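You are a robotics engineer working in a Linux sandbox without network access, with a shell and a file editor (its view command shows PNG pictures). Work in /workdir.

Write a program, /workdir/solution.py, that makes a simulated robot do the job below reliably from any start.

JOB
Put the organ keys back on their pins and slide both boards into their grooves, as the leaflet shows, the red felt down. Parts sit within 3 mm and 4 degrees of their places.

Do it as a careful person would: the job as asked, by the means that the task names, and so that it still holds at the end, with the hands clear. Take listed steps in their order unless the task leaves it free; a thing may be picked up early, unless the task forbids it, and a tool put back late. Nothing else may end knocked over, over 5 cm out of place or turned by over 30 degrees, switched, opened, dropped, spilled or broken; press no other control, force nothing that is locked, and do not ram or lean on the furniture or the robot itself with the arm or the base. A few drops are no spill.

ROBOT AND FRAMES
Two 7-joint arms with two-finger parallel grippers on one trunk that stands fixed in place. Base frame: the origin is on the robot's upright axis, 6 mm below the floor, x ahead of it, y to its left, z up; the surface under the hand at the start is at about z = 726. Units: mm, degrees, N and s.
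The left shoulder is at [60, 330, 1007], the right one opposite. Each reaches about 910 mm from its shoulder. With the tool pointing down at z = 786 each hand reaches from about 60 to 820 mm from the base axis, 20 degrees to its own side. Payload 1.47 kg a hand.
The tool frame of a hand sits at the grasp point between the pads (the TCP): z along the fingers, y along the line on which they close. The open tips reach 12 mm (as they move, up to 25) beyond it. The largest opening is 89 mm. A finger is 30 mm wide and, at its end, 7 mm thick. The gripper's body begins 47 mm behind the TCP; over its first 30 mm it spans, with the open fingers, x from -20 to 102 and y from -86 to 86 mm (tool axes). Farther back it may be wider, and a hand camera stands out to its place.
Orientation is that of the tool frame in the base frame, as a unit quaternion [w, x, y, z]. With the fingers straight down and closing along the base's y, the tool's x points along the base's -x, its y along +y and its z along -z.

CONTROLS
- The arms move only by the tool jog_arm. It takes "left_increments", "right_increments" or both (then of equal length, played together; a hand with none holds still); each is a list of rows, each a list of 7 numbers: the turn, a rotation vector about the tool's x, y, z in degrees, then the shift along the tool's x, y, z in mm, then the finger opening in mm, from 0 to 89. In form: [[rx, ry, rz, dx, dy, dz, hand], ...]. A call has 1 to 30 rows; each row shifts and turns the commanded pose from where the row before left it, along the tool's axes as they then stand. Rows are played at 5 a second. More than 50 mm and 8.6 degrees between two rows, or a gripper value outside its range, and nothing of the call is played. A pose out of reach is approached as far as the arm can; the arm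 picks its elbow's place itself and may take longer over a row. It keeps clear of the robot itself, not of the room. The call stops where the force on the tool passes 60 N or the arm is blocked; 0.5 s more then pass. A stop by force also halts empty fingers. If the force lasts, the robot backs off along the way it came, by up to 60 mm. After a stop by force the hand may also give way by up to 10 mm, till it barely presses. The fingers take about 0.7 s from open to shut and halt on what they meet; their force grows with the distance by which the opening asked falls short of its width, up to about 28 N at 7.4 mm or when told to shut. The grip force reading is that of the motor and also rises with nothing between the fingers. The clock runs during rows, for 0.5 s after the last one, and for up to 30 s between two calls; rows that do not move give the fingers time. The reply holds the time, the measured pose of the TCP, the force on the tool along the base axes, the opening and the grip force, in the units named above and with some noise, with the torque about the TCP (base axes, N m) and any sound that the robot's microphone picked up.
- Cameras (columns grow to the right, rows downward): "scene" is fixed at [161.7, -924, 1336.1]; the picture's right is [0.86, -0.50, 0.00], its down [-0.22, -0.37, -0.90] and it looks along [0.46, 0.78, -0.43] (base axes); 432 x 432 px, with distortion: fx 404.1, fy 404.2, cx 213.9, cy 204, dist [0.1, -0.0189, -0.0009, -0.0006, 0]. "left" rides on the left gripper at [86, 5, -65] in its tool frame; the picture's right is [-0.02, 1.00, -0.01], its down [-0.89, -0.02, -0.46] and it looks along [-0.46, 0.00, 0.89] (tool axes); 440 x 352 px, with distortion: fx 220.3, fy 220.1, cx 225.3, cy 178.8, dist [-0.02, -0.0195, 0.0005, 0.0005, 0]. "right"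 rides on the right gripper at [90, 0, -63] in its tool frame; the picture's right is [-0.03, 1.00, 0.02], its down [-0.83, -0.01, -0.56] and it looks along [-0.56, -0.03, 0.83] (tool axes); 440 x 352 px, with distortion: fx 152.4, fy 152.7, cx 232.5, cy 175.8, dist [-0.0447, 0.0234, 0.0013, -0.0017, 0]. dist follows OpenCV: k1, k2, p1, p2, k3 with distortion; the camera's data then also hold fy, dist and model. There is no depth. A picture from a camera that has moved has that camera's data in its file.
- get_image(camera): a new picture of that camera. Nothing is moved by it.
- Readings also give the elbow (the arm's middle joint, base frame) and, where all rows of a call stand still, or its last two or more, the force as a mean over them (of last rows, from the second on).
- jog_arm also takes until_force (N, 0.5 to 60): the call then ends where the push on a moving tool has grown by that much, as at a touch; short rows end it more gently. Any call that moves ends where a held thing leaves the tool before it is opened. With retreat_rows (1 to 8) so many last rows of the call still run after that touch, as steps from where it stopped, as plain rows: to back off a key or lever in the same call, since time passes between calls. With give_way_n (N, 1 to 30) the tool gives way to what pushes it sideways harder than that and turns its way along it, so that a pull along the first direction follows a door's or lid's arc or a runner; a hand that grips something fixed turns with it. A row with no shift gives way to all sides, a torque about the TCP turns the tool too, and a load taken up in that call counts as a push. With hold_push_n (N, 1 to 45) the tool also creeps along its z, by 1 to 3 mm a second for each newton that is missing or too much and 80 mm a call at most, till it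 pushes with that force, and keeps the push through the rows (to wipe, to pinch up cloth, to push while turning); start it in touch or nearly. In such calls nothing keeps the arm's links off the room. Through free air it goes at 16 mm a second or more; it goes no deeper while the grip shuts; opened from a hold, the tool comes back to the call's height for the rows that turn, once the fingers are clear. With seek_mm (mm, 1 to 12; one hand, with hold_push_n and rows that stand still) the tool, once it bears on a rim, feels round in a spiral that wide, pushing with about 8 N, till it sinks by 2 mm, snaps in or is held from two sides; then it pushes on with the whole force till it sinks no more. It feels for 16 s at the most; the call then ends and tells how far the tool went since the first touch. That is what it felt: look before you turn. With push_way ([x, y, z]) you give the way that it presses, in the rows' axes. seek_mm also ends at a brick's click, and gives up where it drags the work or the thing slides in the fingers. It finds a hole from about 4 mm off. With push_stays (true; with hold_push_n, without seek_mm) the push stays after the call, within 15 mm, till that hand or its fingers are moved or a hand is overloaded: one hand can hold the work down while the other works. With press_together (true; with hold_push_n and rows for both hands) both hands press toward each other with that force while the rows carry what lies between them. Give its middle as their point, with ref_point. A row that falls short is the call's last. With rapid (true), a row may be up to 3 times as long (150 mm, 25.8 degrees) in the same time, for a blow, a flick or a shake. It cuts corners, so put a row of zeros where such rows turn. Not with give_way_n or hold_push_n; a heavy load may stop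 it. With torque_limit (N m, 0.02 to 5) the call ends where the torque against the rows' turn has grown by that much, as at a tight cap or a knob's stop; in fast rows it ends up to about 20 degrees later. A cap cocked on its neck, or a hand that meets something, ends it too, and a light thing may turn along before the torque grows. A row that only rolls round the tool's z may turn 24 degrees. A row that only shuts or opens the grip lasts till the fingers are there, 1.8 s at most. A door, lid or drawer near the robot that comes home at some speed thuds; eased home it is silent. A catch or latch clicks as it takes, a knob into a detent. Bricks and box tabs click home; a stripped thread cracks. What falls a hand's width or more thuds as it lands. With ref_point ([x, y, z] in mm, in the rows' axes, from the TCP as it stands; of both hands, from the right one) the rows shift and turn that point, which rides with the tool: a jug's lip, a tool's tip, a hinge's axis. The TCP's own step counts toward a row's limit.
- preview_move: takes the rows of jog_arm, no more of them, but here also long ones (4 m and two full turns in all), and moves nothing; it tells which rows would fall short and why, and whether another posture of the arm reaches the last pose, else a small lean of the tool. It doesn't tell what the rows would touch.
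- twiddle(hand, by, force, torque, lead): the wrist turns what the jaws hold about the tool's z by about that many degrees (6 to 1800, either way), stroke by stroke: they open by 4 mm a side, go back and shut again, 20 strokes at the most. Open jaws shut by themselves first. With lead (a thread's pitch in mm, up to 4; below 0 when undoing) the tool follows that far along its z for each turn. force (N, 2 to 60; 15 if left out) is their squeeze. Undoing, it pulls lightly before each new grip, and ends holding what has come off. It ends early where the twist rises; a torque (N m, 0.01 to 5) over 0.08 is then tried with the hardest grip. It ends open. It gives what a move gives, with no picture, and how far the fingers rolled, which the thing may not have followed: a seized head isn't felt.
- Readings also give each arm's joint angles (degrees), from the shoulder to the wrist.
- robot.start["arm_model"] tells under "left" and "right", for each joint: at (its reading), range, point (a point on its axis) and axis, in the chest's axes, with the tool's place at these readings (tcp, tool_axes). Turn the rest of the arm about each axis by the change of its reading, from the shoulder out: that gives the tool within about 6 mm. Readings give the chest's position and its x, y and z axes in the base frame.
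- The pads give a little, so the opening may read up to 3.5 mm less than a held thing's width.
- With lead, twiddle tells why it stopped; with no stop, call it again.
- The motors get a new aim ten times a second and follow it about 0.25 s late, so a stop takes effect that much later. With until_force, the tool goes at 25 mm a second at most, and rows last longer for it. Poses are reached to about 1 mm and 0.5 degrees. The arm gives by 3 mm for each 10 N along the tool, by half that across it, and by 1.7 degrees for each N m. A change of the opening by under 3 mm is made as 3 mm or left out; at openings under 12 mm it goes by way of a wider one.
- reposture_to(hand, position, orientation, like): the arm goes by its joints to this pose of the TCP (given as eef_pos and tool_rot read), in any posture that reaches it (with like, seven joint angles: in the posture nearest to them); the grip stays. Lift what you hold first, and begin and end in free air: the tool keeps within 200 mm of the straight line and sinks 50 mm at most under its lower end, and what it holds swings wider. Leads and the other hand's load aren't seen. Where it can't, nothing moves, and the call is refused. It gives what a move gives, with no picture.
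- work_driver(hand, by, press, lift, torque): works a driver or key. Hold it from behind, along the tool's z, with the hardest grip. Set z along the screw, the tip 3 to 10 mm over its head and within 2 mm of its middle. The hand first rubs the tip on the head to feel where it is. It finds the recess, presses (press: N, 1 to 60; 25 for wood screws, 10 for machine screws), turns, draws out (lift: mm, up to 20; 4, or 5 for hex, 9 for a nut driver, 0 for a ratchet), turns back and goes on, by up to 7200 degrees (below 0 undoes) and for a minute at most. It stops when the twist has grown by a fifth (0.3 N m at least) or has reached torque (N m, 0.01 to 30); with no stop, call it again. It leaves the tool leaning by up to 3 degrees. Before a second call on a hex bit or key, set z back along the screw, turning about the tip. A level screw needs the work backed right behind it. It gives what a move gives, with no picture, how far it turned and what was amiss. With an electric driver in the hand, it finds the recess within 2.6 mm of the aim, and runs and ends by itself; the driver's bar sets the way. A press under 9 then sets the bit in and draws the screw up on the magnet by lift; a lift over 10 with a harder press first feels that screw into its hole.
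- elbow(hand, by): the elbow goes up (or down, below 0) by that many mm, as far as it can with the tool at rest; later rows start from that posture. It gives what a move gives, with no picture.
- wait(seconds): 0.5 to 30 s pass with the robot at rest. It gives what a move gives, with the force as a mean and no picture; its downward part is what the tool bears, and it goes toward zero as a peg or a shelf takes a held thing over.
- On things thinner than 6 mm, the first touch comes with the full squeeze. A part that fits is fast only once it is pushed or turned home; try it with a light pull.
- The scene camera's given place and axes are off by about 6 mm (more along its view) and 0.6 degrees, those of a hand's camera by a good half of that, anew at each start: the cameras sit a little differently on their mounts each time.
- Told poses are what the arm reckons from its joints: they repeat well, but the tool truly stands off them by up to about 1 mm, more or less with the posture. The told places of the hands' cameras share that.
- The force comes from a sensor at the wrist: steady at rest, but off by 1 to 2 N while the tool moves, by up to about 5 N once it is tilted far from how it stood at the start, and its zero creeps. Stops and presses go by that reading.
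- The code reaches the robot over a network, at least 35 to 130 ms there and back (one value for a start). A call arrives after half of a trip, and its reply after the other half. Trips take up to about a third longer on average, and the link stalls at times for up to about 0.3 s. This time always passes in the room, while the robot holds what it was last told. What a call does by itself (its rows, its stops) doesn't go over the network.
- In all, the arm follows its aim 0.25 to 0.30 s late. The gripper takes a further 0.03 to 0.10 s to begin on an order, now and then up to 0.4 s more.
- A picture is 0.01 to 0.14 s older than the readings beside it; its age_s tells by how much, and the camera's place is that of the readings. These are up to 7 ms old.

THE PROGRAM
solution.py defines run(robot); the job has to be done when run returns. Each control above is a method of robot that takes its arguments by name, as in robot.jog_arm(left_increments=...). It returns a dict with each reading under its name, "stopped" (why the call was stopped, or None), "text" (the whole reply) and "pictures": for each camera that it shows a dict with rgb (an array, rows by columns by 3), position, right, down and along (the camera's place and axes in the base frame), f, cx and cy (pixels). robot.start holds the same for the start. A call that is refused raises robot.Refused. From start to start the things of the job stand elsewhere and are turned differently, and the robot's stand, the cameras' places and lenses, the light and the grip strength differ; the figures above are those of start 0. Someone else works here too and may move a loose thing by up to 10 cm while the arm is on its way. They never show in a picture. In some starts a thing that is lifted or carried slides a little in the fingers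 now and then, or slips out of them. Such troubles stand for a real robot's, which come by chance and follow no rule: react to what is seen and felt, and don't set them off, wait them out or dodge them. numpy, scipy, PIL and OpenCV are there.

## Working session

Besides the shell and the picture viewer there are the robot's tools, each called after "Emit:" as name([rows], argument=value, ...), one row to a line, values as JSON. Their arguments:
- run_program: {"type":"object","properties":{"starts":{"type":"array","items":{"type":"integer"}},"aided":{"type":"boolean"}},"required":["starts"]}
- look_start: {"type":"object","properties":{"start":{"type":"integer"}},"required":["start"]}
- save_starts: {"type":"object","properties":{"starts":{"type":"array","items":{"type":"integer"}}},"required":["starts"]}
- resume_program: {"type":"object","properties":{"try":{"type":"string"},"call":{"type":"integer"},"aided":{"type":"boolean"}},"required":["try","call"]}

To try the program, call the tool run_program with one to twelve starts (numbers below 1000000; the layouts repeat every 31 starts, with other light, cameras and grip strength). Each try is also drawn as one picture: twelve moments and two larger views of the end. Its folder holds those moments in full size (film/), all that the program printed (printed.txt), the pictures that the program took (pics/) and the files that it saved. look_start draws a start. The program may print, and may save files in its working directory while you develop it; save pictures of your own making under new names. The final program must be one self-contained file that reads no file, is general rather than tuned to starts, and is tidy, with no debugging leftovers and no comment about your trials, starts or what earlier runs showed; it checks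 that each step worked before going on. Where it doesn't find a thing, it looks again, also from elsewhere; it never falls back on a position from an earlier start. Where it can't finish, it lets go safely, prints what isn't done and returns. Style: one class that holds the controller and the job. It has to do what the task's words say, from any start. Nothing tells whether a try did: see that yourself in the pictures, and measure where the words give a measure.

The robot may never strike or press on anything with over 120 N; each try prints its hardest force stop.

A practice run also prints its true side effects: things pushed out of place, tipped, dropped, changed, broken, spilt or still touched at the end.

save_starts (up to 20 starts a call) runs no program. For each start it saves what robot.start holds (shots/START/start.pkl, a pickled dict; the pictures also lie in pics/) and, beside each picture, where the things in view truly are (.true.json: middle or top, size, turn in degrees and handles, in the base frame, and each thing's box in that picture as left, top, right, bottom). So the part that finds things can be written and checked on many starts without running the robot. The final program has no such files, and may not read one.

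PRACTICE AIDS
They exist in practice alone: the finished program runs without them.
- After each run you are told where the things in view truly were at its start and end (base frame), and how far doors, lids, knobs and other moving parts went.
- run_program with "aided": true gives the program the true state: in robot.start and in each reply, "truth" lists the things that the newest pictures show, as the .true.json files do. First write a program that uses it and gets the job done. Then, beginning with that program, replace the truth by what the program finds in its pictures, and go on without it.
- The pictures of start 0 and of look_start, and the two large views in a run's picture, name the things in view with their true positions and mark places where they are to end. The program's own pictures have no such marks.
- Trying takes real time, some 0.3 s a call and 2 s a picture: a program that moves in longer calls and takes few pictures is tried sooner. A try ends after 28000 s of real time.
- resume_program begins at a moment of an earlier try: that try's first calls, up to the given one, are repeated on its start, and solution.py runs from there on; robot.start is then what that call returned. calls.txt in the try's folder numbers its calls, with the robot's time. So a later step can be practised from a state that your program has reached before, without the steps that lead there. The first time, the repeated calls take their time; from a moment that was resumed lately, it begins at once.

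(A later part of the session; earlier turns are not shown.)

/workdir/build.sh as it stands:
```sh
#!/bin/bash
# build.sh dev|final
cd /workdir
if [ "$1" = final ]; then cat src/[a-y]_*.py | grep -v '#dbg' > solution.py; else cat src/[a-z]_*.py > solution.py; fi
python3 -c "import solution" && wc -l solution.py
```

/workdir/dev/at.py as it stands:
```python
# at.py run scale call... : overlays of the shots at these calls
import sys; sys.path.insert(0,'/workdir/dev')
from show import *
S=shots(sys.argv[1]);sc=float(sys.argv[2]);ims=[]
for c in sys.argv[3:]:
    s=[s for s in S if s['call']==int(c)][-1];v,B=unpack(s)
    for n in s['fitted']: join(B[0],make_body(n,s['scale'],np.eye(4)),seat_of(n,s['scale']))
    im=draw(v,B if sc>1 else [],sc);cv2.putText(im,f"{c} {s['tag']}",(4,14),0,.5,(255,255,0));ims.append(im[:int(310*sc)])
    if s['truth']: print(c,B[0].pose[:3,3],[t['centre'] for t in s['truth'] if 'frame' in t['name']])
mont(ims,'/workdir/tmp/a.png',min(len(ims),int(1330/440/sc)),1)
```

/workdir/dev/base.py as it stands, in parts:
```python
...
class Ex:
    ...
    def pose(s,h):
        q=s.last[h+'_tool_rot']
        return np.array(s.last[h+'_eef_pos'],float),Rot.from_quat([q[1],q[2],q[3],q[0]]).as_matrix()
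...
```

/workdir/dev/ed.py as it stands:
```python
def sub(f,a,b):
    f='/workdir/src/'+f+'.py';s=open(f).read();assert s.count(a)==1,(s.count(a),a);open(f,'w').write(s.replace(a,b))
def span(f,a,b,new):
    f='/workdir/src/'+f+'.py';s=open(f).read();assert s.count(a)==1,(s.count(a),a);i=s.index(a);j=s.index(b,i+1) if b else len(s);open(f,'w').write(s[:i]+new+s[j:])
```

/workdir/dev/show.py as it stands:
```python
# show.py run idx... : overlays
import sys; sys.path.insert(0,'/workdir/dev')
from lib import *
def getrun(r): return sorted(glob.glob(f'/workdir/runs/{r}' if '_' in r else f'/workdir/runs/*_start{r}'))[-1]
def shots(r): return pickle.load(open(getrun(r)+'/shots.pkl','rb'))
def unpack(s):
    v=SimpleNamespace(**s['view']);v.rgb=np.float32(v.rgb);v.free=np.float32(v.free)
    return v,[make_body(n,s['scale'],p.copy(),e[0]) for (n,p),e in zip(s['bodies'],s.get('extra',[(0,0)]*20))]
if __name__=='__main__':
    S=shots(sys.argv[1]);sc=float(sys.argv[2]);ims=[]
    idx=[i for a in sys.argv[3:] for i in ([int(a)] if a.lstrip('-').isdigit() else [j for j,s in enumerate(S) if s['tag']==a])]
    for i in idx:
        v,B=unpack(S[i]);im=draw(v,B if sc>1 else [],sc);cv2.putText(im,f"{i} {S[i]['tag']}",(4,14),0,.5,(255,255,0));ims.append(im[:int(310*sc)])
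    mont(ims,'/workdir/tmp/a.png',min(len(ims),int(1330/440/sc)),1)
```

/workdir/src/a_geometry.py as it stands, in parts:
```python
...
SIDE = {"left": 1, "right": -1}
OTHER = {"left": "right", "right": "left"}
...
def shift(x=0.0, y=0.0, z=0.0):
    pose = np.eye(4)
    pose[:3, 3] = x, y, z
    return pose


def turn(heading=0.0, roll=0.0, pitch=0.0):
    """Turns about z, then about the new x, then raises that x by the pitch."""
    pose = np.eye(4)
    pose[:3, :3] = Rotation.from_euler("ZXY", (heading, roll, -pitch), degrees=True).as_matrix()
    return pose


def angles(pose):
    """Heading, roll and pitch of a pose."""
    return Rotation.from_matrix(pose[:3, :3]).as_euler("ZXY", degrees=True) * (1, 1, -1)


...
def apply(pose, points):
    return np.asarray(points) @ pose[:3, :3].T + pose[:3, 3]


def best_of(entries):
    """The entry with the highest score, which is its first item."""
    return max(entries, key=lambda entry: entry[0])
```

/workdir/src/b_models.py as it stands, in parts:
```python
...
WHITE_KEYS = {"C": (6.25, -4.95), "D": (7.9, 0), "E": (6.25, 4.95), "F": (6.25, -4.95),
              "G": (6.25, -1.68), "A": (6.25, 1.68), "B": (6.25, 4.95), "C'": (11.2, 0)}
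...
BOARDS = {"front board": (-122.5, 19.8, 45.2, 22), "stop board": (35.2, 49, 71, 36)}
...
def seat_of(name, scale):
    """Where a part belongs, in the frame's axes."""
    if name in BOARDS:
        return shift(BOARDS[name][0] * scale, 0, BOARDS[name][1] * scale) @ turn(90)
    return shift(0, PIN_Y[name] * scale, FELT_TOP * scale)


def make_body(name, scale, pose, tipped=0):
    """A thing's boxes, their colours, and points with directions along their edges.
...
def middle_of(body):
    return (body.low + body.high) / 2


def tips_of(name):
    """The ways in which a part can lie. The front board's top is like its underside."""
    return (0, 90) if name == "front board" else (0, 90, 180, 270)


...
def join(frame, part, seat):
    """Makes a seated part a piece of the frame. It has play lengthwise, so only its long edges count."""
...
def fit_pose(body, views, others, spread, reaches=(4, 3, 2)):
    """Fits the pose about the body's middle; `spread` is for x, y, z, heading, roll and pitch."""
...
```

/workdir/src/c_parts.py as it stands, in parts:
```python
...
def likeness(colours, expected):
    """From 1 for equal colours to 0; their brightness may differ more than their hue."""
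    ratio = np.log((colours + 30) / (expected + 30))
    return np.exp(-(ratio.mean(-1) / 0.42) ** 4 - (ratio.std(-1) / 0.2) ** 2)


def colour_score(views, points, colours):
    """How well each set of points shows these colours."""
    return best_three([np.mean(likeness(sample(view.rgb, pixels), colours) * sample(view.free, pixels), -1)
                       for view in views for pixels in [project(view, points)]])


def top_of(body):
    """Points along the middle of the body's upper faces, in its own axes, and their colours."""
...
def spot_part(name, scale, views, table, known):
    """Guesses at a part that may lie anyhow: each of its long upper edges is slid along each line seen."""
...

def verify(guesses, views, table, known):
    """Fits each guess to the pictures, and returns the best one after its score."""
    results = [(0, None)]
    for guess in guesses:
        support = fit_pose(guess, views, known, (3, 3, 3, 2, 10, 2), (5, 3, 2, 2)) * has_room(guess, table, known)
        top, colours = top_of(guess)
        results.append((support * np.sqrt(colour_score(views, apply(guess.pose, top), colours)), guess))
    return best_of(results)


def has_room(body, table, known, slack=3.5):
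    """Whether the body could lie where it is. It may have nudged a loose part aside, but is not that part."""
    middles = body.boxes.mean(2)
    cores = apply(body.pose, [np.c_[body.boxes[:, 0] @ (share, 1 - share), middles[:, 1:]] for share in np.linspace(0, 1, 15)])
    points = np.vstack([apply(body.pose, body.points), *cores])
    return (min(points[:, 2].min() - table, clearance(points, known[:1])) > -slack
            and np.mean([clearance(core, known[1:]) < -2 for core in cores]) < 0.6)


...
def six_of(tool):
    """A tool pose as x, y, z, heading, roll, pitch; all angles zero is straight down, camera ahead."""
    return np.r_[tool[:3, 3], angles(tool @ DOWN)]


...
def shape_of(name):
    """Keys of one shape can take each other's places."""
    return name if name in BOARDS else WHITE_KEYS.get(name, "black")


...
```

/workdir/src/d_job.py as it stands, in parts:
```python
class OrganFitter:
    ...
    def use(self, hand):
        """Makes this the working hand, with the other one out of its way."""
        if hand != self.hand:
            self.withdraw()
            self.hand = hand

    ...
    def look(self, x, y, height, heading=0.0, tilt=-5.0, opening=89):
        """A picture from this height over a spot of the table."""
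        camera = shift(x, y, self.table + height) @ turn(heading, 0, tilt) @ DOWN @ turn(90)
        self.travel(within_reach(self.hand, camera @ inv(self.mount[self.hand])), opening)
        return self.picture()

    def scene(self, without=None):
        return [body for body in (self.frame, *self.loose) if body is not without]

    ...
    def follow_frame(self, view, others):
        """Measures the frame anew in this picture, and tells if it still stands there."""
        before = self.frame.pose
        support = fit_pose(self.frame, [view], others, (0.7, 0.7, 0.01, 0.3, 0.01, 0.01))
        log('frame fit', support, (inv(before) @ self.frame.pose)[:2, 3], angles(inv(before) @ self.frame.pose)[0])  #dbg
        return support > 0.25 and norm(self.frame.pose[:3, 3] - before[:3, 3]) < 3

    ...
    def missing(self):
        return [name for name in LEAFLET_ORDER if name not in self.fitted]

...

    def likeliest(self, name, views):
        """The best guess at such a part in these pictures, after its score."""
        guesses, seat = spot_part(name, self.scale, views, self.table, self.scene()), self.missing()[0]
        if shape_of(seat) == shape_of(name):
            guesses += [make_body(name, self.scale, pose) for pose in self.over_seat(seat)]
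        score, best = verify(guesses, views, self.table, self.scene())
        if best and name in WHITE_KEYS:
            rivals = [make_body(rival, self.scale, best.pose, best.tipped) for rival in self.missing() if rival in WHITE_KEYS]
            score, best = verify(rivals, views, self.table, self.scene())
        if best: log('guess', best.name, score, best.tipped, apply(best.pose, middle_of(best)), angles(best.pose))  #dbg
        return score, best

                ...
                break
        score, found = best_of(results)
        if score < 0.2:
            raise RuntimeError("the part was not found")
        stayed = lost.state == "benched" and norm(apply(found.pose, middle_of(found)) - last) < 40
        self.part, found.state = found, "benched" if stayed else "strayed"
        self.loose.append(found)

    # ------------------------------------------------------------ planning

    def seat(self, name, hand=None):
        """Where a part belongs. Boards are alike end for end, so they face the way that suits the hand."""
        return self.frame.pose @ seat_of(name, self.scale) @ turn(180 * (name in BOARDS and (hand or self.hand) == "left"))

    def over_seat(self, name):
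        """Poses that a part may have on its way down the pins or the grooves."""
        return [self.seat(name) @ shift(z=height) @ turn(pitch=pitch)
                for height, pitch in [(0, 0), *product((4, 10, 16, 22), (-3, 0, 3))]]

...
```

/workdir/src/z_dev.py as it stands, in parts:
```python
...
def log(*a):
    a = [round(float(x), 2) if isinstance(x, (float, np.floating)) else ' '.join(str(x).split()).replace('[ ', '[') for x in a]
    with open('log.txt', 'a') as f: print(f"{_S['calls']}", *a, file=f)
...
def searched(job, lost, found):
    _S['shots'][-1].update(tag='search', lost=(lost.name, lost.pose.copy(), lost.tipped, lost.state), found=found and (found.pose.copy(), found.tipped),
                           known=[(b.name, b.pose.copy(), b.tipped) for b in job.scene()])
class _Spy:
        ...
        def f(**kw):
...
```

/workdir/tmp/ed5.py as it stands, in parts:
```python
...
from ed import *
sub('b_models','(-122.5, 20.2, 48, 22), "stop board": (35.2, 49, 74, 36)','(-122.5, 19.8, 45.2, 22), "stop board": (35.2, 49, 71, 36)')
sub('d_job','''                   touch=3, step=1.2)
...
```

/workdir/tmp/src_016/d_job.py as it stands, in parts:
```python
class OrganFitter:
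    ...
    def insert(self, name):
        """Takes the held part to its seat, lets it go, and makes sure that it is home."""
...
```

```bash
cd /workdir && rm -f tmp/cases23.pkl && python3 - <<'E'
import sys; sys.path.insert(0,'dev')
from ed import *
sub('c_parts','/ 0.42) ** 4','/ 0.55) ** 4')
span('c_parts','def verify(','def has_room(','''def verify(guesses, views, table, known, last):
    """Fits each guess to the pictures, and returns the best one after its score.

    A guess near the part's last place is the more likely.
    """
    results = [(0, None)]
    for guess in guesses:
        support = fit_pose(guess, views, known, (3, 3, 3, 2, 10, 2), (5, 3, 2, 2)) * has_room(guess, table, known)
        support *= 1.25 if norm(place_of(guess) - last) < 60 else 1
        top, colours = top_of(guess)
        results.append((support * np.sqrt(colour_score(views, apply(guess.pose, top), colours)), guess))
    return best_of(results)


''')
sub('b_models','''def tips_of(name):''','''def place_of(body):
    """Where on the table the body's middle is."""
    return apply(body.pose, middle_of(body))[:2]


def tips_of(name):''')
span('d_job','    def likeliest(','    # ------------------------------------------------------------ planning','''    def likeliest(self, lost, views):
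        """The best guess at the lost part in these pictures, after its score."""
        name, seat, evidence = lost.name, self.missing()[0], (views, self.table, self.scene())
        guesses = spot_part(name, self.scale, *evidence)
        if shape_of(seat) == shape_of(name):
            guesses += [make_body(name, self.scale, pose) for pose in self.over_seat(seat)]
        score, best = verify(guesses, *evidence, place_of(lost))
        if best and name in WHITE_KEYS:
            rivals = [make_body(rival, self.scale, best.pose, best.tipped) for rival in self.missing() if rival in WHITE_KEYS]
            score, best = verify(rivals, *evidence, place_of(lost))
        if best: log('guess', best.name, score, best.tipped, apply(best.pose, middle_of(best)), angles(best.pose))  #dbg
        return score, best

    def search(self, lost):
        """Finds a part that may lie anyhow: looks all round its last place, and then farther off."""
        last = place_of(lost)
        spots = [self.frame.pose[:2, 3] + offset for offset in product((-180, 20), (0, 145, -145, 340, -340))]
        results = []
        for x, y in sorted([last, *spots], key=lambda spot: norm(spot - last)):
            if y * SIDE[self.hand] < -100:
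                self.use(OTHER[self.hand])
            views = [self.look(max(x + ahead, 320), y + aside, 230, heading) for ahead, aside, heading
                     in ((50, 80, -45), (-80, 80, -25), (-30, 0, 0), (-80, -80, 25), (50, -80, 45))]
            results.append(self.likeliest(lost, views))
            searched(self, lost, results[-1][1])  #dbg
            if results[-1][0] > 0.41:
                break
        score, found = best_of(results)
        if score < 0.2:
            raise RuntimeError("the part was not found")
        stayed = lost.state == "benched" and norm(place_of(found) - last) < 40
        self.part, found.state = found, "benched" if stayed else "strayed"
        self.loose.append(found)

''')
E
grep -a -h "frame fit" runs/02[47]_*/log.txt | awk '{print $4}' | sort -n | head -30 | tr '\n' ' '; grep -a -E "frame fit|find frame|TROUBLE|insert|seating" runs/024_start16/log.txt | awk '$1>230 && $1<480' | cut -c1-100
```

```text
0.23 0.24 0.24 0.25 0.25 0.25 0.25 0.25 0.26 0.26 0.26 0.27 0.27 0.27 0.27 0.27 0.27 0.28 0.29 0.29 0.29 0.29 0.29 0.29 0.29 0.29 0.3 0.3 0.3 0.3 231 seating A# 0.79 [-1.35 2. ]
231 frame fit 0.32 [-0.11 -0.06] -0.0
256 frame fit 0.29 [0.3 -0.22] 0.2
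258 frame fit 0.27 [0.03 -0.05] 0.1
262 insert C at [-0.02 -0.2 21.22] [0.24 -0. -0.89]
266 seating C 0.91 [21.54 21.51]
266 frame fit 0.36 [-0.52 -0.01] -0.26
291 frame fit 0.29 [0.35 0.36] 0.11
293 frame fit 0.29 [-0.15 -0.1 ] 0.24
296 insert D at [0.49 0.51 24.56] [0.05 -0.03 -1.67]
300 seating D 0.74 [4.62 1.46]
300 frame fit 0.38 [-0.09 0.01] -0.39
313 frame fit 0.25 [0.13 0.21] 0.04
317 find frame [608.73 -41.94] -1.06
317 frame fit 0.31 [0.12 -0.21] 0.02
319 frame fit 0.27 [-0.15 0.8 ] 0.1
321 frame fit 0.27 [0.22 -0.19] 0.03
323 insert E at [0.88 0.71 25.82] [-0.13 0.06 -1.36]
325 frame fit 0.27 [-0.91 0.31] 0.05
327 insert E at [0.14 -0.39 29.71] [0.22 0.18 -1.24]
329 frame fit 0.23 [-0.17 -0.13] 0.14
334 find frame [607.76 -41.8 ] -0.96
334 frame fit 0.3 [0.25 -0.22] -0.04
336 frame fit 0.24 [-0.39 0.69] 0.18
341 find frame [607.52 -41.76] -0.95
341 frame fit 0.31 [0.1 -0.12] -0.04
343 frame fit 0.26 [-0.01 0.38] 0.08
346 insert E at [0.56 1.35 25.43] [-0.04 0.06 -1.12]
348 frame fit 0.25 [-0.53 0.19] 0.28
353 find frame [606.95 -41.6 ] -0.83
353 frame fit 0.31 [0.07 -0.17] -0.03
355 frame fit 0.25 [-0.09 0.66] 0.11
360 find frame [607.08 -41.41] -0.84
360 frame fit 0.29 [0.16 -0.32] -0.02
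362 frame fit 0.25 [-0.15 0.45] 0.04
365 insert E at [0.65 -0.5 29.18] [0.17 -0.26 -1.27]
367 frame fit 0.26 [0.05 0.28] 0.15
377 insert E at [-3.03 0.01 26.24] [0.04 -0.05 -1.49]
379 frame fit 0.29 [-0.07 -0.17] 0.1
382 insert E at [1.54 -0.45 30.23] [0.23 0.16 -1.4 ]
382 TROUBLE E the part would not go in
411 frame fit 0.25 [-0.51 -0.25] -0.18
415 find frame [606.88 -41.8 ] -0.79
415 frame fit 0.31 [0.18 -0.25] -0.04
417 frame fit 0.26 [-0.14 0.59] 0.13
419 frame fit 0.24 [0.04 0.08] 0.03
424 find frame [606.75 -41.44] -0.83
424 frame fit 0.3 [0.25 -0.25] -0.03
426 frame fit 0.27 [-0.1 0.38] 0.12
437 insert E at [-0.75 -0.52 23.61] [0.28 -0.02 -1.48]
441 seating E 0.66 [2.26 3.17]
441 frame fit 0.29 [0.15 -0.62] -0.06
469 frame fit 0.27 [-0.28 0.61] 0.05
471 frame fit 0.3 [-0.1 0.42] 0.06
477 insert F at [-0.4 0.08 21.56] [-0.07 -0. -1.57]
```

```bash
cd /workdir && python3 dev/at.py 024_start16 3 321; W=130 ./m 024_start16 319 328;  W=130 ./m 024_start16 366 378
```

```text
321 [608.92 -41.54 729.35] [[608.0, -41.0, 765.0]]
319 held fit 0.59 0.59 [-0.06 0.07 -0.01] [-0. -0. -0.]
319 frame fit 0.27 [-0.15 0.8 ] 0.1
320 mv l [600 -12 829 -1 0 -4] err [0 0 0 0 0 0] w 11 F[0 0 0]
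321 held fit 0.56 0.56 [0.15 -0.3 0.03] [-0.03 0.01 0.02]
321 frame fit 0.27 [0.22 -0.19] 0.03
322 mv l [600 -12 823 -1 0 -4] err [0 0 0 0 0 0] w 11 F[1 0 0]
323 mv l [600 -12 812 -1 0 -4] err [1 0 4 0 0 0 ] w 12 F[3 0 -1] TOUCH
323 insert E at [0.88 0.71 25.82] [-0.13 0.06 -1.36]
324 mv l [600 -12 829 -1 0 -4] err [-1 0 1 0 0 0] w 12 F[0 0 0]
325 held fit 0.58 0.58 [0.13 0.11 -0.03] [0.06 -0. 0. ]
325 frame fit 0.27 [-0.91 0.31] 0.05
326 mv l [599 -11 823 -1 0 -4 ] err [0 0 1 0 0 0] w 11 F[0 0 0]
327 mv l [599 -11 813 -1 0 -4] err [0 0 8 0 0 0] w 12 F[1 0 0] TOUCH
327 insert E at [0.14 -0.39 29.71] [0.22 0.18 -1.24]
328 mv l [599 -11 829 -1 0 -4 ] err [-1 0 0 0 0 0 ] w 12 F[0 0 0]

366 mv l [598 -11 829 -1 0 -4 ] err [-1 -1 0 0 0 0] w 12 F[0 0 0]
367 held fit 0.57 0.57 [-0.06 0.34 -0.01] [0.26 -0.02 0.01]
367 frame fit 0.26 [0.05 0.28] 0.15
368 mv l [596 -11 823 -1 0 -4] err [0 0 1 0 0 0] w 12 F[2 0 1]
369 mv l [596 -11 823 -1 0 -4] err [0 0 0 0 0 0] w 11 F[3 0 1]
370 mv l [596 -11 823 -1 0 -4] err [0 0 0 0 0 0] w 11 F[3 0 1]
371 mv l [596 -11 823 -1 0 -4] err [0 0 0 0 0 0] w 11 F[4 -1 2]
372 mv l [596 -11 823 -1 0 -4] err [0 0 0 0 0 0] w 11 F[4 -1 1]
373 mv l [596 -11 823 -1 0 -4] err [0 0 0 0 0 0 ] w 11 F[4 0 2]
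374 mv l [596 -11 823 -1 0 -4] err [0 0 0 0 0 0] w 11 F[4 0 2]
375 mv l [596 -11 823 -1 0 -4] err [0 0 0 0 0 0] w 12 F[6 -1 1]
376 mv l [596 -11 823 -1 0 -4] err [0 0 0 0 0 0] w 12 F[6 -1 2]
377 mv l [597 -11 812 -1 0 -4] err [-1 0 5 0 0 0] w 11 F[3 0 1] TOUCH
377 insert E at [-3.03 0.01 26.24] [0.04 -0.05 -1.49]
378 mv l [598 -11 829 -1 0 -4] err [-2 0 -1 0 0 -1] w 11 F[0 0 0]
```

View /workdir/tmp/a.png

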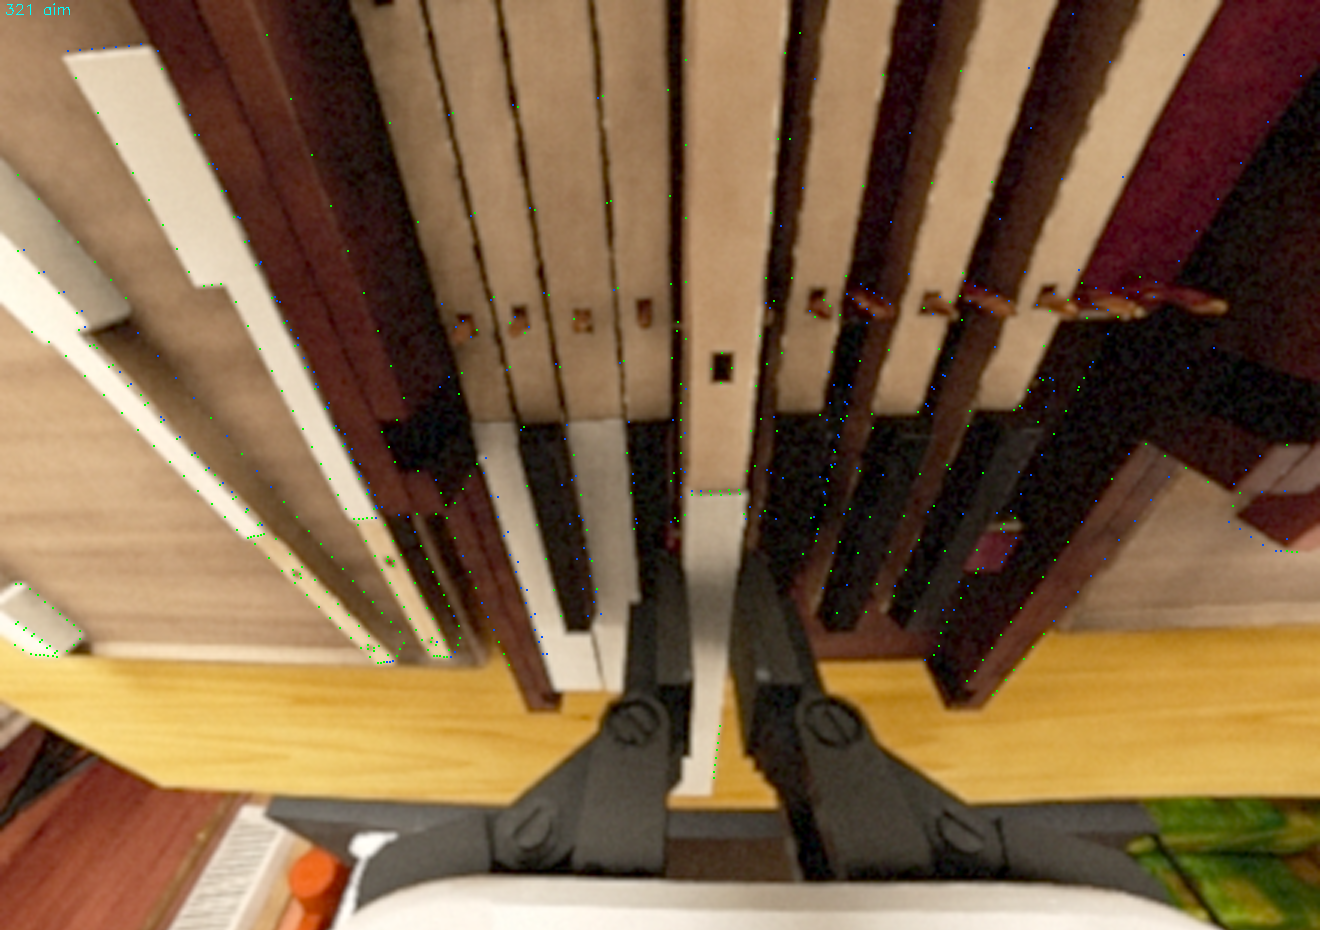

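```bash
cd /workdir && python3 - <<'E'
import glob,re
n=0
for d in sorted(glob.glob('runs/02[347]_*')):
    L=open(d+'/log.txt',errors='ignore').read().split('\n')
    for i,l in enumerate(L):
        if ' insert ' in l:
            n+=1
            nxt=next((x for x in L[i+1:] if re.search(' (insert|seating|TROUBLE) ',x)),'')
            if 'seating' not in nxt:
                m=re.search(r'F (\[.*?\]) (\[.*?\])',L[i-1]); t=re.search(r'changed.*',L[i-1])
                print(d[5:].replace('start',''),l[:70],m and m[1],m and m[2],t and t[0][:60])
print(n)
E
```

```text
023_8 150 insert C# at [-0.5 -0.69 29.87] [-0.21 -0.06 -1.69] [-0.4, -1.0, 0.1] [0.09, 0.0, 0.0] changed by as much as was asked; the commanded pose now lies
024_16 323 insert E at [0.88 0.71 25.82] [-0.13 0.06 -1.36] [3.5, -0.2, -1.1] [0.01, -0.03, -0.01] changed by as much as was asked; the commanded pose now lies
024_16 327 insert E at [0.14 -0.39 29.71] [0.22 0.18 -1.24] [1.7, 0.0, 0.4] [0.05, -0.13, 0.04] changed by as much as was asked; the commanded pose now lies
024_16 346 insert E at [0.56 1.35 25.43] [-0.04 0.06 -1.12] [3.0, -0.4, -0.1] [0.01, -0.1, -0.02] changed by as much as was asked; the commanded pose now lies
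024_16 365 insert E at [0.65 -0.5 29.18] [0.17 -0.26 -1.27] [1.7, 1.9, 0.3] [0.14, -0.15, 0.26] changed by as much as was asked; the commanded pose now lies
024_16 377 insert E at [-3.03 0.01 26.24] [0.04 -0.05 -1.49] [3.0, -0.1, 1.4] [0.0, -0.24, -0.01] changed by as much as was asked; the commanded pose now lies
024_16 382 insert E at [1.54 -0.45 30.23] [0.23 0.16 -1.4 ] [2.5, 0.9, 1.3] [0.08, -0.21, 0.13] changed by as much as was asked; the commanded pose now lies
024_16 533 insert A at [1. 0.51 27.33] [0.03 -0.14 -1.1 ] [4.4, -0.7, -1.6] [-0.02, 0.02, -0.07] changed by as much as was asked; the commanded pose now lies
024_16 537 insert A at [0.74 -0.1 29.82] [0.23 -0.01 -1.31] [2.7, -0.3, 0.9] [0.03, -0.16, 0.0] changed by as much as was asked; the commanded pose now lies
024_16 541 insert A at [0.81 1.08 25.61] [-0.12 -0.04 -1.19] [4.0, -0.9, -0.8] [0.01, -0.07, -0.05] changed by as much as was asked; the commanded pose now lies
024_16 547 insert A at [0.59 0.44 25.89] [-0.02 0.2 -1.51] [4.4, -0.8, -1.4] [0.02, -0.01, -0.06] changed by as much as was asked; the commanded pose now lies
024_16 553 insert A at [-0.32 0.36 28.94] [-0.01 -0.16 -0.99] [3.8, -0.7, 0.4] [0.01, -0.19, -0.05] changed by as much as was asked; the commanded pose now lies
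024_35 573 insert G at [0.67 0.14 27.43] [-0.06 -0.23 -1.64] [1.2, -0.4, -0.7] [0.06, -0.09, 0.02] changed by as much as was asked; the commanded pose now lies
027_8 813 insert front board at [-0.01 -0.28 24.08] [0.3 0.15 -0.02] [0.0, -1.5, -0.3] [0.16, 0.08, 0.02] changed by as much as was asked; the commanded pose now lies
027_8 817 insert front board at [0.11 0.08 24.08] [0.11 -0.25 0.07] [-0.1, -1.0, -1.0] [0.21, 0.08, 0.05] changed by as much as was asked; the commanded pose now lies
027_9 1022 insert front board at [0.21 0.43 25.68] [-0.04 -0.41 0.2 ] [-1.5, 2.6, 1.3] [-0.05, -0.05, -0.06] changed by as much as was asked; the commanded pose now lies
333
```

```bash
cd /workdir && cat > tmp/t.py <<'E'
import sys,os; sys.path.insert(0,'/workdir/dev')
from show import *
for d in sorted(glob.glob('/workdir/runs/02[47]_*')):
    S=shots(os.path.basename(d));E={'left':[],'right':[]}
    for s in S:
        if s['tag']=='aim' and s['truth']:
            v,B=unpack(s);h=B[-1]
            if h.name in BOARDS: continue
            m=apply(h.pose,middle_of(h));t=min(s['truth'],key=lambda t:norm(m-t['centre']));f=[t for t in s['truth'] if 'frame' in t['name']][0]
            e=(m-t['centre']);ef=B[0].pose[:2,3]-f['centre'][:2]
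            R=B[0].pose[:2,:2]
            E[s['hand']].append([*(e[:2]@R),e[2],*(ef@R)])
            if d.endswith('024_start16') and s['hand']=='left' and s['call']<345: print(s['call'],h.name,e.round(1),ef.round(1),angles(h.pose).round(1),t['tilt'],t['foot_top_z'],six_of(inv(inv(s['tool'])@h.pose)).round(1))
    print(d[-11:],*[f"{h[0]} key {np.mean(e,0)[:3].round(1)} frame {np.mean(e,0)[3:].round(1)} relx {np.mean(e,0)[0]-np.mean(e,0)[3]:.1f}" for h,e in E.items() if e])
E
python3 tmp/t.py
```

```text
221 A# [2.2 0.2 3.5] [ 0.5 -0.5] [-0.7 -0.4  0.4] 2 [809.0, 843.0] [-16.1  -0.3  33.4  -0.4   0.   13.1]
223 A# [2.  0.2 3.6] [ 0.6 -0.6] [-1.2  0.  -1.6] 4 [786.0, 826.0] [-16.1  -0.2  33.3  -0.3   0.   13.1]
256 C [ 2.  -0.4  1.1] [ 0.8 -0.9] [-0.9 -0.2  2.2] 1 [811.0, 833.0] [-9.1 -0.2 34.4 -0.3  0.  -3.3]
258 C [ 0.5 -0.2  1.4] [ 0.8 -0.9] [-1.2 -0.1 -6.1] 5 [785.0, 821.0] [-9.4  0.1 33.2  0.1  0.   1.6]
291 D [1.8 0.3 2.5] [ 0.6 -0.6] [-0.8 -0.3 -0.9] 2 [810.0, 834.0] [-11.   -0.3  32.1  -0.2   0.   -0.5]
293 D [1.8 0.  2.5] [ 0.5 -0.7] [-0.8 -0.1 -1.7] 2 [788.0, 814.0] [-10.8   0.1  32.   -0.1   0.   -0.4]
313 B [ 1.9 -0.6  1.6] [ 0.5 -0.4] [-0.5  0.1  1.7] 1 [810.0, 832.0] [-9.3 -0.1 33.9 -0.6  0.  -3. ]
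319 B [2.5 0.  1.2] [ 0.7 -0.3] [-1.  -0.1 -1.5] 4 [804.0, 838.0] [-9.2 -0.2 33.9 -0.6  0.  -3. ]
321 B [ 1.9 -0.2  1.9] [ 0.9 -0.5] [-1.  -0.1 -1.5] 4 [785.0, 820.0] [-9.4  0.1 33.9 -0.6  0.  -3. ]
325 B [2.4 0.1 1.3] [ 1.  -0.2] [-0.9  0.2 -1.6] 4 [787.0, 821.0] [-9.5  0.  33.9 -0.6  0.  -3. ]
329 B [ 1.6 -0.6  1.2] [ 0.8 -0.3] [-1.1 -0.1 -1.6] 4 [785.0, 819.0] [-9.2  0.1 33.9 -0.7  0.  -3.1]
336 B [ 2.  -0.6  1.4] [ 0.6 -0.3] [-0.9 -0.1 -1.5] 4 [785.0, 819.0] [-9.   0.4 33.8 -0.6  0.  -3.1]
343 B [ 2.3 -0.3  2. ] [ 0.6 -0.5] [-1.   0.2 -1.2] 4 [786.0, 819.0] [-9.2  0.2 33.8 -0.7  0.  -3.1]
024_start16 l key [ 1.9 -0.3  1.7] frame [ 0.8 -0.3] relx 1.1 r key [-0.5 -0.  -1. ] frame [-0.5 -0.1] relx -0.1
024_start17 r key [-0.8  0.1 -0.1] frame [-0.4  0. ] relx -0.4
024_start18 l key [-0.  -0.4 -0.7] frame [0.7 0. ] relx -0.7 r key [ 0.  -0.2 -0.8] frame [0.9 0.2] relx -0.9
024_start19 r key [-0.5  0.1 -0.8] frame [-0.2  0.3] relx -0.3
024_start20 l key [-0.3 -0.1 -0.4] frame [ 0.3 -0.3] relx -0.6 r key [ 0.1  0.4 -0.7] frame [0.2 0.1] relx -0.1
024_start31 l key [ 0.4  0.5 -0.6] frame [0.2 0.6] relx 0.1 r key [-0.1  0.3  2.4] frame [-0.3  0.4] relx 0.2
024_start32 l key [ 0.4 -0.4 -1.5] frame [ 0.6 -0.2] relx -0.3 r key [-1.1 -1.3 -1.1] frame [-0.5 -1.5] relx -0.6
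024_start33 l key [ 0.   0.1 -0.7] frame [-0.2 -0.4] relx 0.2 r key [-0.1  0.7 -1.1] frame [-0.3  0.7] relx 0.2
024_start34 l key [-0.1  0.2 -0. ] frame [0.2 0.4] relx -0.3 r key [ 0.5 -0.2 -0.1] frame [ 1.  -0.4] relx -0.5
024_start35 l key [-0.1  0.2  0.1] frame [-0.3  0.5] relx 0.3 r key [-0.5 -0.4 -0.6] frame [-0.2 -0.1] relx -0.2
024_start36 l key [-0.3 -0.3 -0.5] frame [-0.3 -0.3] relx 0.0 r key [-0.2 -0.3 -0.3] frame [-0.2 -0.4] relx 0.1
024_start37 l key [-1.3  0.1 -1.2] frame [-0.5  0.4] relx -0.7 r key [-0.5  0.1 -0.3] frame [-0.2  0.1] relx -0.3
027_start11 l key [-0.3  0.3 -0.8] frame [-0.5  0. ] relx 0.3 r key [0.1 0.9 0.1] frame [-0.6  0.5] relx 0.7
027_start12 l key [-0.2  1.6 -0.7] frame [-0.   1.8] relx -0.1 r key [-0.7  0.3 -0.7] frame [-0.5  0.5] relx -0.2
027_start14 l key [-0.1 -0.1  0.3] frame [ 0.4 -0.7] relx -0.5 r key [ 0.3  0.5 -0. ] frame [0.6 0.5] relx -0.4
027_start17 r key [-1.4 -1.4  3.1] frame [-0.5  0. ] relx -0.9
027_start19 l key [-0.7 -0.  -0.3] frame [-0.9  0.1] relx 0.2 r key [-0.3  0.3 -0.2] frame [-0.2  0.3] relx -0.2
027_start36
/027_start8 l key [ 0.4  0.4 -0.2] frame [0.3 0.6] relx 0.2 r key [-0.6  0.6 -1.5] frame [-0.9  1.1] relx 0.3
/027_start9 l key [-0.5  0.6  1.5] frame [-0.9 -0.2] relx 0.3 r key [-0.1 -0.2  0.2] frame [-0.5 -0.6] relx 0.4
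```

```bash
cd /workdir && grep -a -E "calibrated" runs/024_start16/log.txt runs/024_start31/log.txt runs/027_start17/log.txt| cut -c1-200; grep -a "held fit" runs/02[47]_*/log.txt | awk '$4!=$5' | sed 's/runs.//;s/log.txt//;s/start//' | cut -c1-100; cat dev/heldcheck.py
```

```text
runs/024_start16/log.txt:19 calibrated [0.34 0.41 0.5 0.44 0.47] 730.2 [608.33 -41.77 730.2 ] 0.96 [-3.02 2.05 1.51] [-0.24 -0.15 0.04]
runs/024_start16/log.txt:36 calibrated [0.63 0.47 0.5 0.49 0.58] 728.5 [606.84 -41.33 728.5 ] 0.96 [4.11 1.4 7.19] [-0.04 -0.48 -0.16]
runs/024_start31/log.txt:19 calibrated [0.53 0.56 0.59 0.5 0.56] 725.6 [616.91 -38.2 725.6 ] 1.0 [0.72 0.51 -2.73] [0.3 -0.05 -0.41]
runs/024_start31/log.txt:36 calibrated [0.65 0.59 0.57 0.54 0.6 ] 726.0 [616.55 -38.13 726. ] 1.0 [0.43 6.03 -5.35] [-0.08 -0.3 0.17]
runs/027_start17/log.txt:19 calibrated [0.39 0.52 0.51 0.45 0.52] 721.2 [654.63 -139.45 721.2 ] 1.06 [3.01 -0.88 -4.69] [0.06 -0. -0.31]
runs/027_start17/log.txt:36 calibrated [0.47 0.55 0.52 0.45 0.51] 721.7 [654.48 -139.94 721.7 ] 1.06 [0.91 2.81 -7.22] [0.05 -0.37 -0.02]
024_16/:114 held fit 0.58 0.57 [-0.86 0.35 -0.8 ] [0.1 -0.01 -0.16]
024_16/:149 held fit 0.58 0.54 [-0.63 0.1 -1.05] [-0.09 0. -0.08]
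024_16/:192 held fit 0.53 0.42 [-0.25 -0.18 -1.24] [-0.09 -0. -2.48]
024_16/:221 held fit 0.47 0.44 [1.78 0.38 1.54] [0.39 -0.03 2.05]
024_16/:256 held fit 0.42 0.39 [2.2 0.19 0.65] [0.27 -0.03 3.35]
024_16/:258 held fit 0.49 0.4 [-2.62 -0.31 0.54] [-0.38 0. -4.92]
024_16/:291 held fit 0.56 0.48 [1.91 0.31 2.34] [0.21 -0.04 0.6 ]
024_16/:313 held fit 0.59 0.53 [1.1 0.18 0.64] [0.61 -0.05 2.89]
024_16/:379 held fit 0.5 0.44 [2.41 -0.08 0.94] [-0.05 -0.05 4.68]
024_16/:417 held fit 0.54 0.51 [2.01 0.18 0. ] [0.49 -0.04 2.81]
024_16/:471 held fit 0.48 0.39 [1.94 0.45 0.72] [0.66 -0.03 2.92]
024_16/:529 held fit 0.46 0.44 [2.5 -0. 1.07] [0.64 -0.05 2.61]
024_17/:73 held fit 0.58 0.54 [0.53 -0.15 0.45] [-0.05 0.01 0.67]
024_17/:191 held fit 0.54 0.53 [0.32 0.06 -0.73] [-0.08 0. 0.64]
024_17/:224 held fit 0.58 0.56 [-0.19 0. -1.04] [-0.27 -0. 0.77]
024_18/:91 held fit 0.54 0.33 [-1.06 -0.55 -2.14] [-0.17 -0. -2.82]
024_18/:129 held fit 0.52 0.49 [-1.45 -0.05 -2.89] [-0.3 -0.03 -1.05]
024_18/:237 held fit 0.53 0.52 [-0.65 -0.18 -1. ] [-0.25 -0.01 0.2 ]
024_18/:275 held fit 0.47 0.42 [-0.32 -0.45 -1.33] [-0.27 0. 0.24]
024_18/:406 held fit 0.52 0.51 [-0.7 -0.31 -0.45] [-0.27 0. -2.97]
024_20/:131 held fit 0.58 0.55 [-0.45 -0.17 -1. ] [0.03 0.01 0.19]
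024_20/:167 held fit 0.56 0.54 [0.11 0.11 -0.79] [0.06 0.01 0.18]
024_31/:89 held fit 0.4 0.34 [0.2 0.05 2.98] [-0.31 0.01 0.94]
024_31/:499 held fit 0.55 0.54 [-0.52 0.84 -1.07] [-0.08 -0.02 -0.09]
024_31/:728 held fit 0.57 0.56 [-0.46 -0.09 -0.55] [-0.33 0. -0.57]
024_32/:163 held fit 0.59 0.35 [-1.1 -0.25 -1.76] [-0.2 -0.01 -3.91]
024_32/:269 held fit 0.6 0.59 [0.78 -0.18 0.33] [0.23 0.01 -0.46]
024_32/:396 held fit 0.54 0.52 [-0.11 -0.06 -1.39] [0.14 0. -0.28]
024_33/:113 held fit 0.57 0.54 [-0.09 -0.02 -0.57] [-0.13 -0.01 0.61]
024_33/:182 held fit 0.56 0.52 [0.55 -0.18 -0.34] [0.01 -0. 0.9 ]
024_33/:434 held fit 0.58 0.57 [0.09 -0.18 0.26] [-0.16 0.01 -0.53]
024_33/:468 held fit 0.58 0.56 [-1. -0.1 -0.35] [0.02 0. -0.76]
024_33/:493 held fit 0.55 0.53 [-0.95 0.17 -0.54] [-0.01 -0.01 -1.06]
024_33/:515 held fit 0.58 0.57 [0.29 0.01 -0.47] [-0.02 -0. -0.37]
024_34/:77 held fit 0.63 0.4 [-0.95 -0.28 -1.26] [-0.07 0. -2.66]
024_34/:113 held fit 0.6 0.53 [0.58 -0.23 -1.31] [-0.04 0. 0.84]
024_34/:148 held fit 0.59 0.54 [0.35 -0.31 -1.35] [-0.11 0. 0.83]
024_34/:182 held fit 0.6 0.54 [-0.05 -0.11 -0.97] [-0.12 0. 1.02]
024_34/:219 held fit 0.61 0.56 [-0.06 -0.37 -1.01] [-0.1 0.01 0.76]
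024_34/:437 held fit 0.55 0.52 [-0.6 -0.11 -1.64] [-0.12 0.01 -0.03]
024_35/:289 held fit 0.57 0.3 [-0.84 0.24 -1.68] [0.07 -0. -3.53]
024_35/:326 held fit 0.58 0.56 [-0.25 -0.28 -0.96] [0.17 0.01 0.36]
024_35/:481 held fit 0.49 0.4 [-0.02 0.35 -0.93] [0.06 -0.01 -1.49]
024_35/:571 held fit 0.46 0.45 [1.69 0.04 0.4 ] [0.08 -0.01 2.71]
024_35/:609 held fit 0.48 0.45 [-2.25 -0.08 -0.11] [-0.23 -0.01 -3.37]
024_36/:301 held fit 0.6 0.57 [-0.09 -0.5 -1.23] [-0.02 0.03 -0.13]
024_37/:90 held fit 0.57 0.56 [0.27 -0.1 -1.01] [-0.04 0. 0.36]
024_37/:125 held fit 0.55 0.52 [0.5 -0.05 -0.81] [0.2 0.02 -0.3 ]
024_37/:240 held fit 0.58 0.54 [0.27 -0.07 -1.73] [-0.03 0. 0.42]
024_37/:369 held fit 0.44 0.43 [-1.91 -0.26 -1.09] [-0.15 0.01 -1.32]
024_37/:392 held fit 0.53 0.52 [-1.71 0.06 -0.56] [-0.09 -0. -3.95]
024_37/:425 held fit 0.57 0.53 [-0.81 -0. -1.47] [0.03 -0. -1.51]
027_11/:350 held fit 0.44 0.33 [-0.12 0.05 -0.81] [-0.08 -0.02 -2.89]
027_17/:577 held fit 0.14 0.11 [-10.42 0.16 -1.82] [0.3 0.06 -12.06]
027_17/:579 held fit 0.27 0.26 [-6.78 0.04 -1.13] [-0.02 0.06 -12.04]
027_9/:123 held fit 0.43 0.34 [-0.64 -0.36 -0.8 ] [-0.06 0. -6.21]
027_9/:348 held fit 0.38 0.35 [0.92 0.15 -0.79] [0.04 -0. -3.22]
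import sys; sys.path.insert(0,'/workdir/dev')
from cases import *
def corners(b): return np.array([c for box in b.boxes for c in product(*box)])
def err(s,p):
    m=apply(p.pose,middle_of(p));t=min(s['truth'],key=lambda t:norm(m-t['centre']));z=apply(p.pose,corners(p))[:,2]
    fz=[x for x in s['truth'] if 'frame' in x['name']][0]['foot_top_z'][0]-s['table']
    return np.array(t['centre'])-m-(0,0,fz),np.ptp(t['foot_top_z'])-np.ptp(z),t['tilt']
if __name__=='__main__':
  for d in sorted(glob.glob('runs/'+sys.argv[1])):
    last=None;out=[];E=[]
    for s in shots(os.path.basename(d)):
        if s['tag']=='aim' and s['bodies'][-1][0] not in BOARDS:
            v,B=unpack(s);e,h,tilt=err(s,B[-1]);E.append([*e,h])
            if abs(e[2])>1.8 or abs(h)>3.5: out.append(f"{s['call']}{s['hand'][0]} {B[-1].name} dx{e[0]:.0f} dz{e[2]:.0f} dh{h:.0f} t{tilt}")
    print(d[-2:],len(E),np.median(E,0),'; '.join(out))
```

```bash
cd /workdir && cat > tmp/t.py <<'E'
import sys,os; sys.path.insert(0,'/workdir/dev')
from show import *
rng=np.random.default_rng(0);R=[]
for d in sorted(glob.glob('/workdir/runs/024_*')):
    S=[s for s in shots(os.path.basename(d)) if s['tag']=='aim']
    for s in S[::2]:
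        v,B=unpack(s);F=B[0]
        for n in s['fitted']: join(F,make_body(n,s['scale'],np.eye(4)),seat_of(n,s['scale']))
        p=F.pose;t=fit_pose(F,[v],[B[-1]],(0.7,0.7,0.01,0.3,0.01,0.01))
        for k in range(4):
            r,a=rng.uniform(8,90),rng.uniform(0,6.3)
            F.pose=p@shift(r*np.cos(a),r*np.sin(a))@turn(rng.uniform(-4,4));q=F.pose
            f=fit_pose(F,[v],[B[-1]],(0.7,0.7,0.01,0.3,0.01,0.01))
            R.append((t,f*(norm(q[:3,3]-F.pose[:3,3])<3)))
R=np.array(R);print(len(R),np.percentile(R[:,0],[0,2,5,50]),np.percentile(R[:,1],[50,90,95,98,99,100]),np.percentile(R[:,1]/R[:,0],[50,90,95,98,99,100]))
E
python3 tmp/t.py
```

```text
636 [0.23 0.25 0.27 0.43] [0.11 0.15 0.18 0.23 0.29 0.36] [0.25 0.38 0.44 0.59 0.66 0.86]
```

```bash
cd /workdir && python3 - <<'E'
import sys; sys.path.insert(0,'dev')
from ed import *
sub('d_job','return support > 0.25 and norm','return support > 0.21 and norm')
E
./build.sh dev; df -h /workdir | tail -1; du -sh runs tmp
```

```text
1373 solution.py
/dev/vda        252G  8.7G   73G  11% /
6.0G	runs
1.3G	tmp
```

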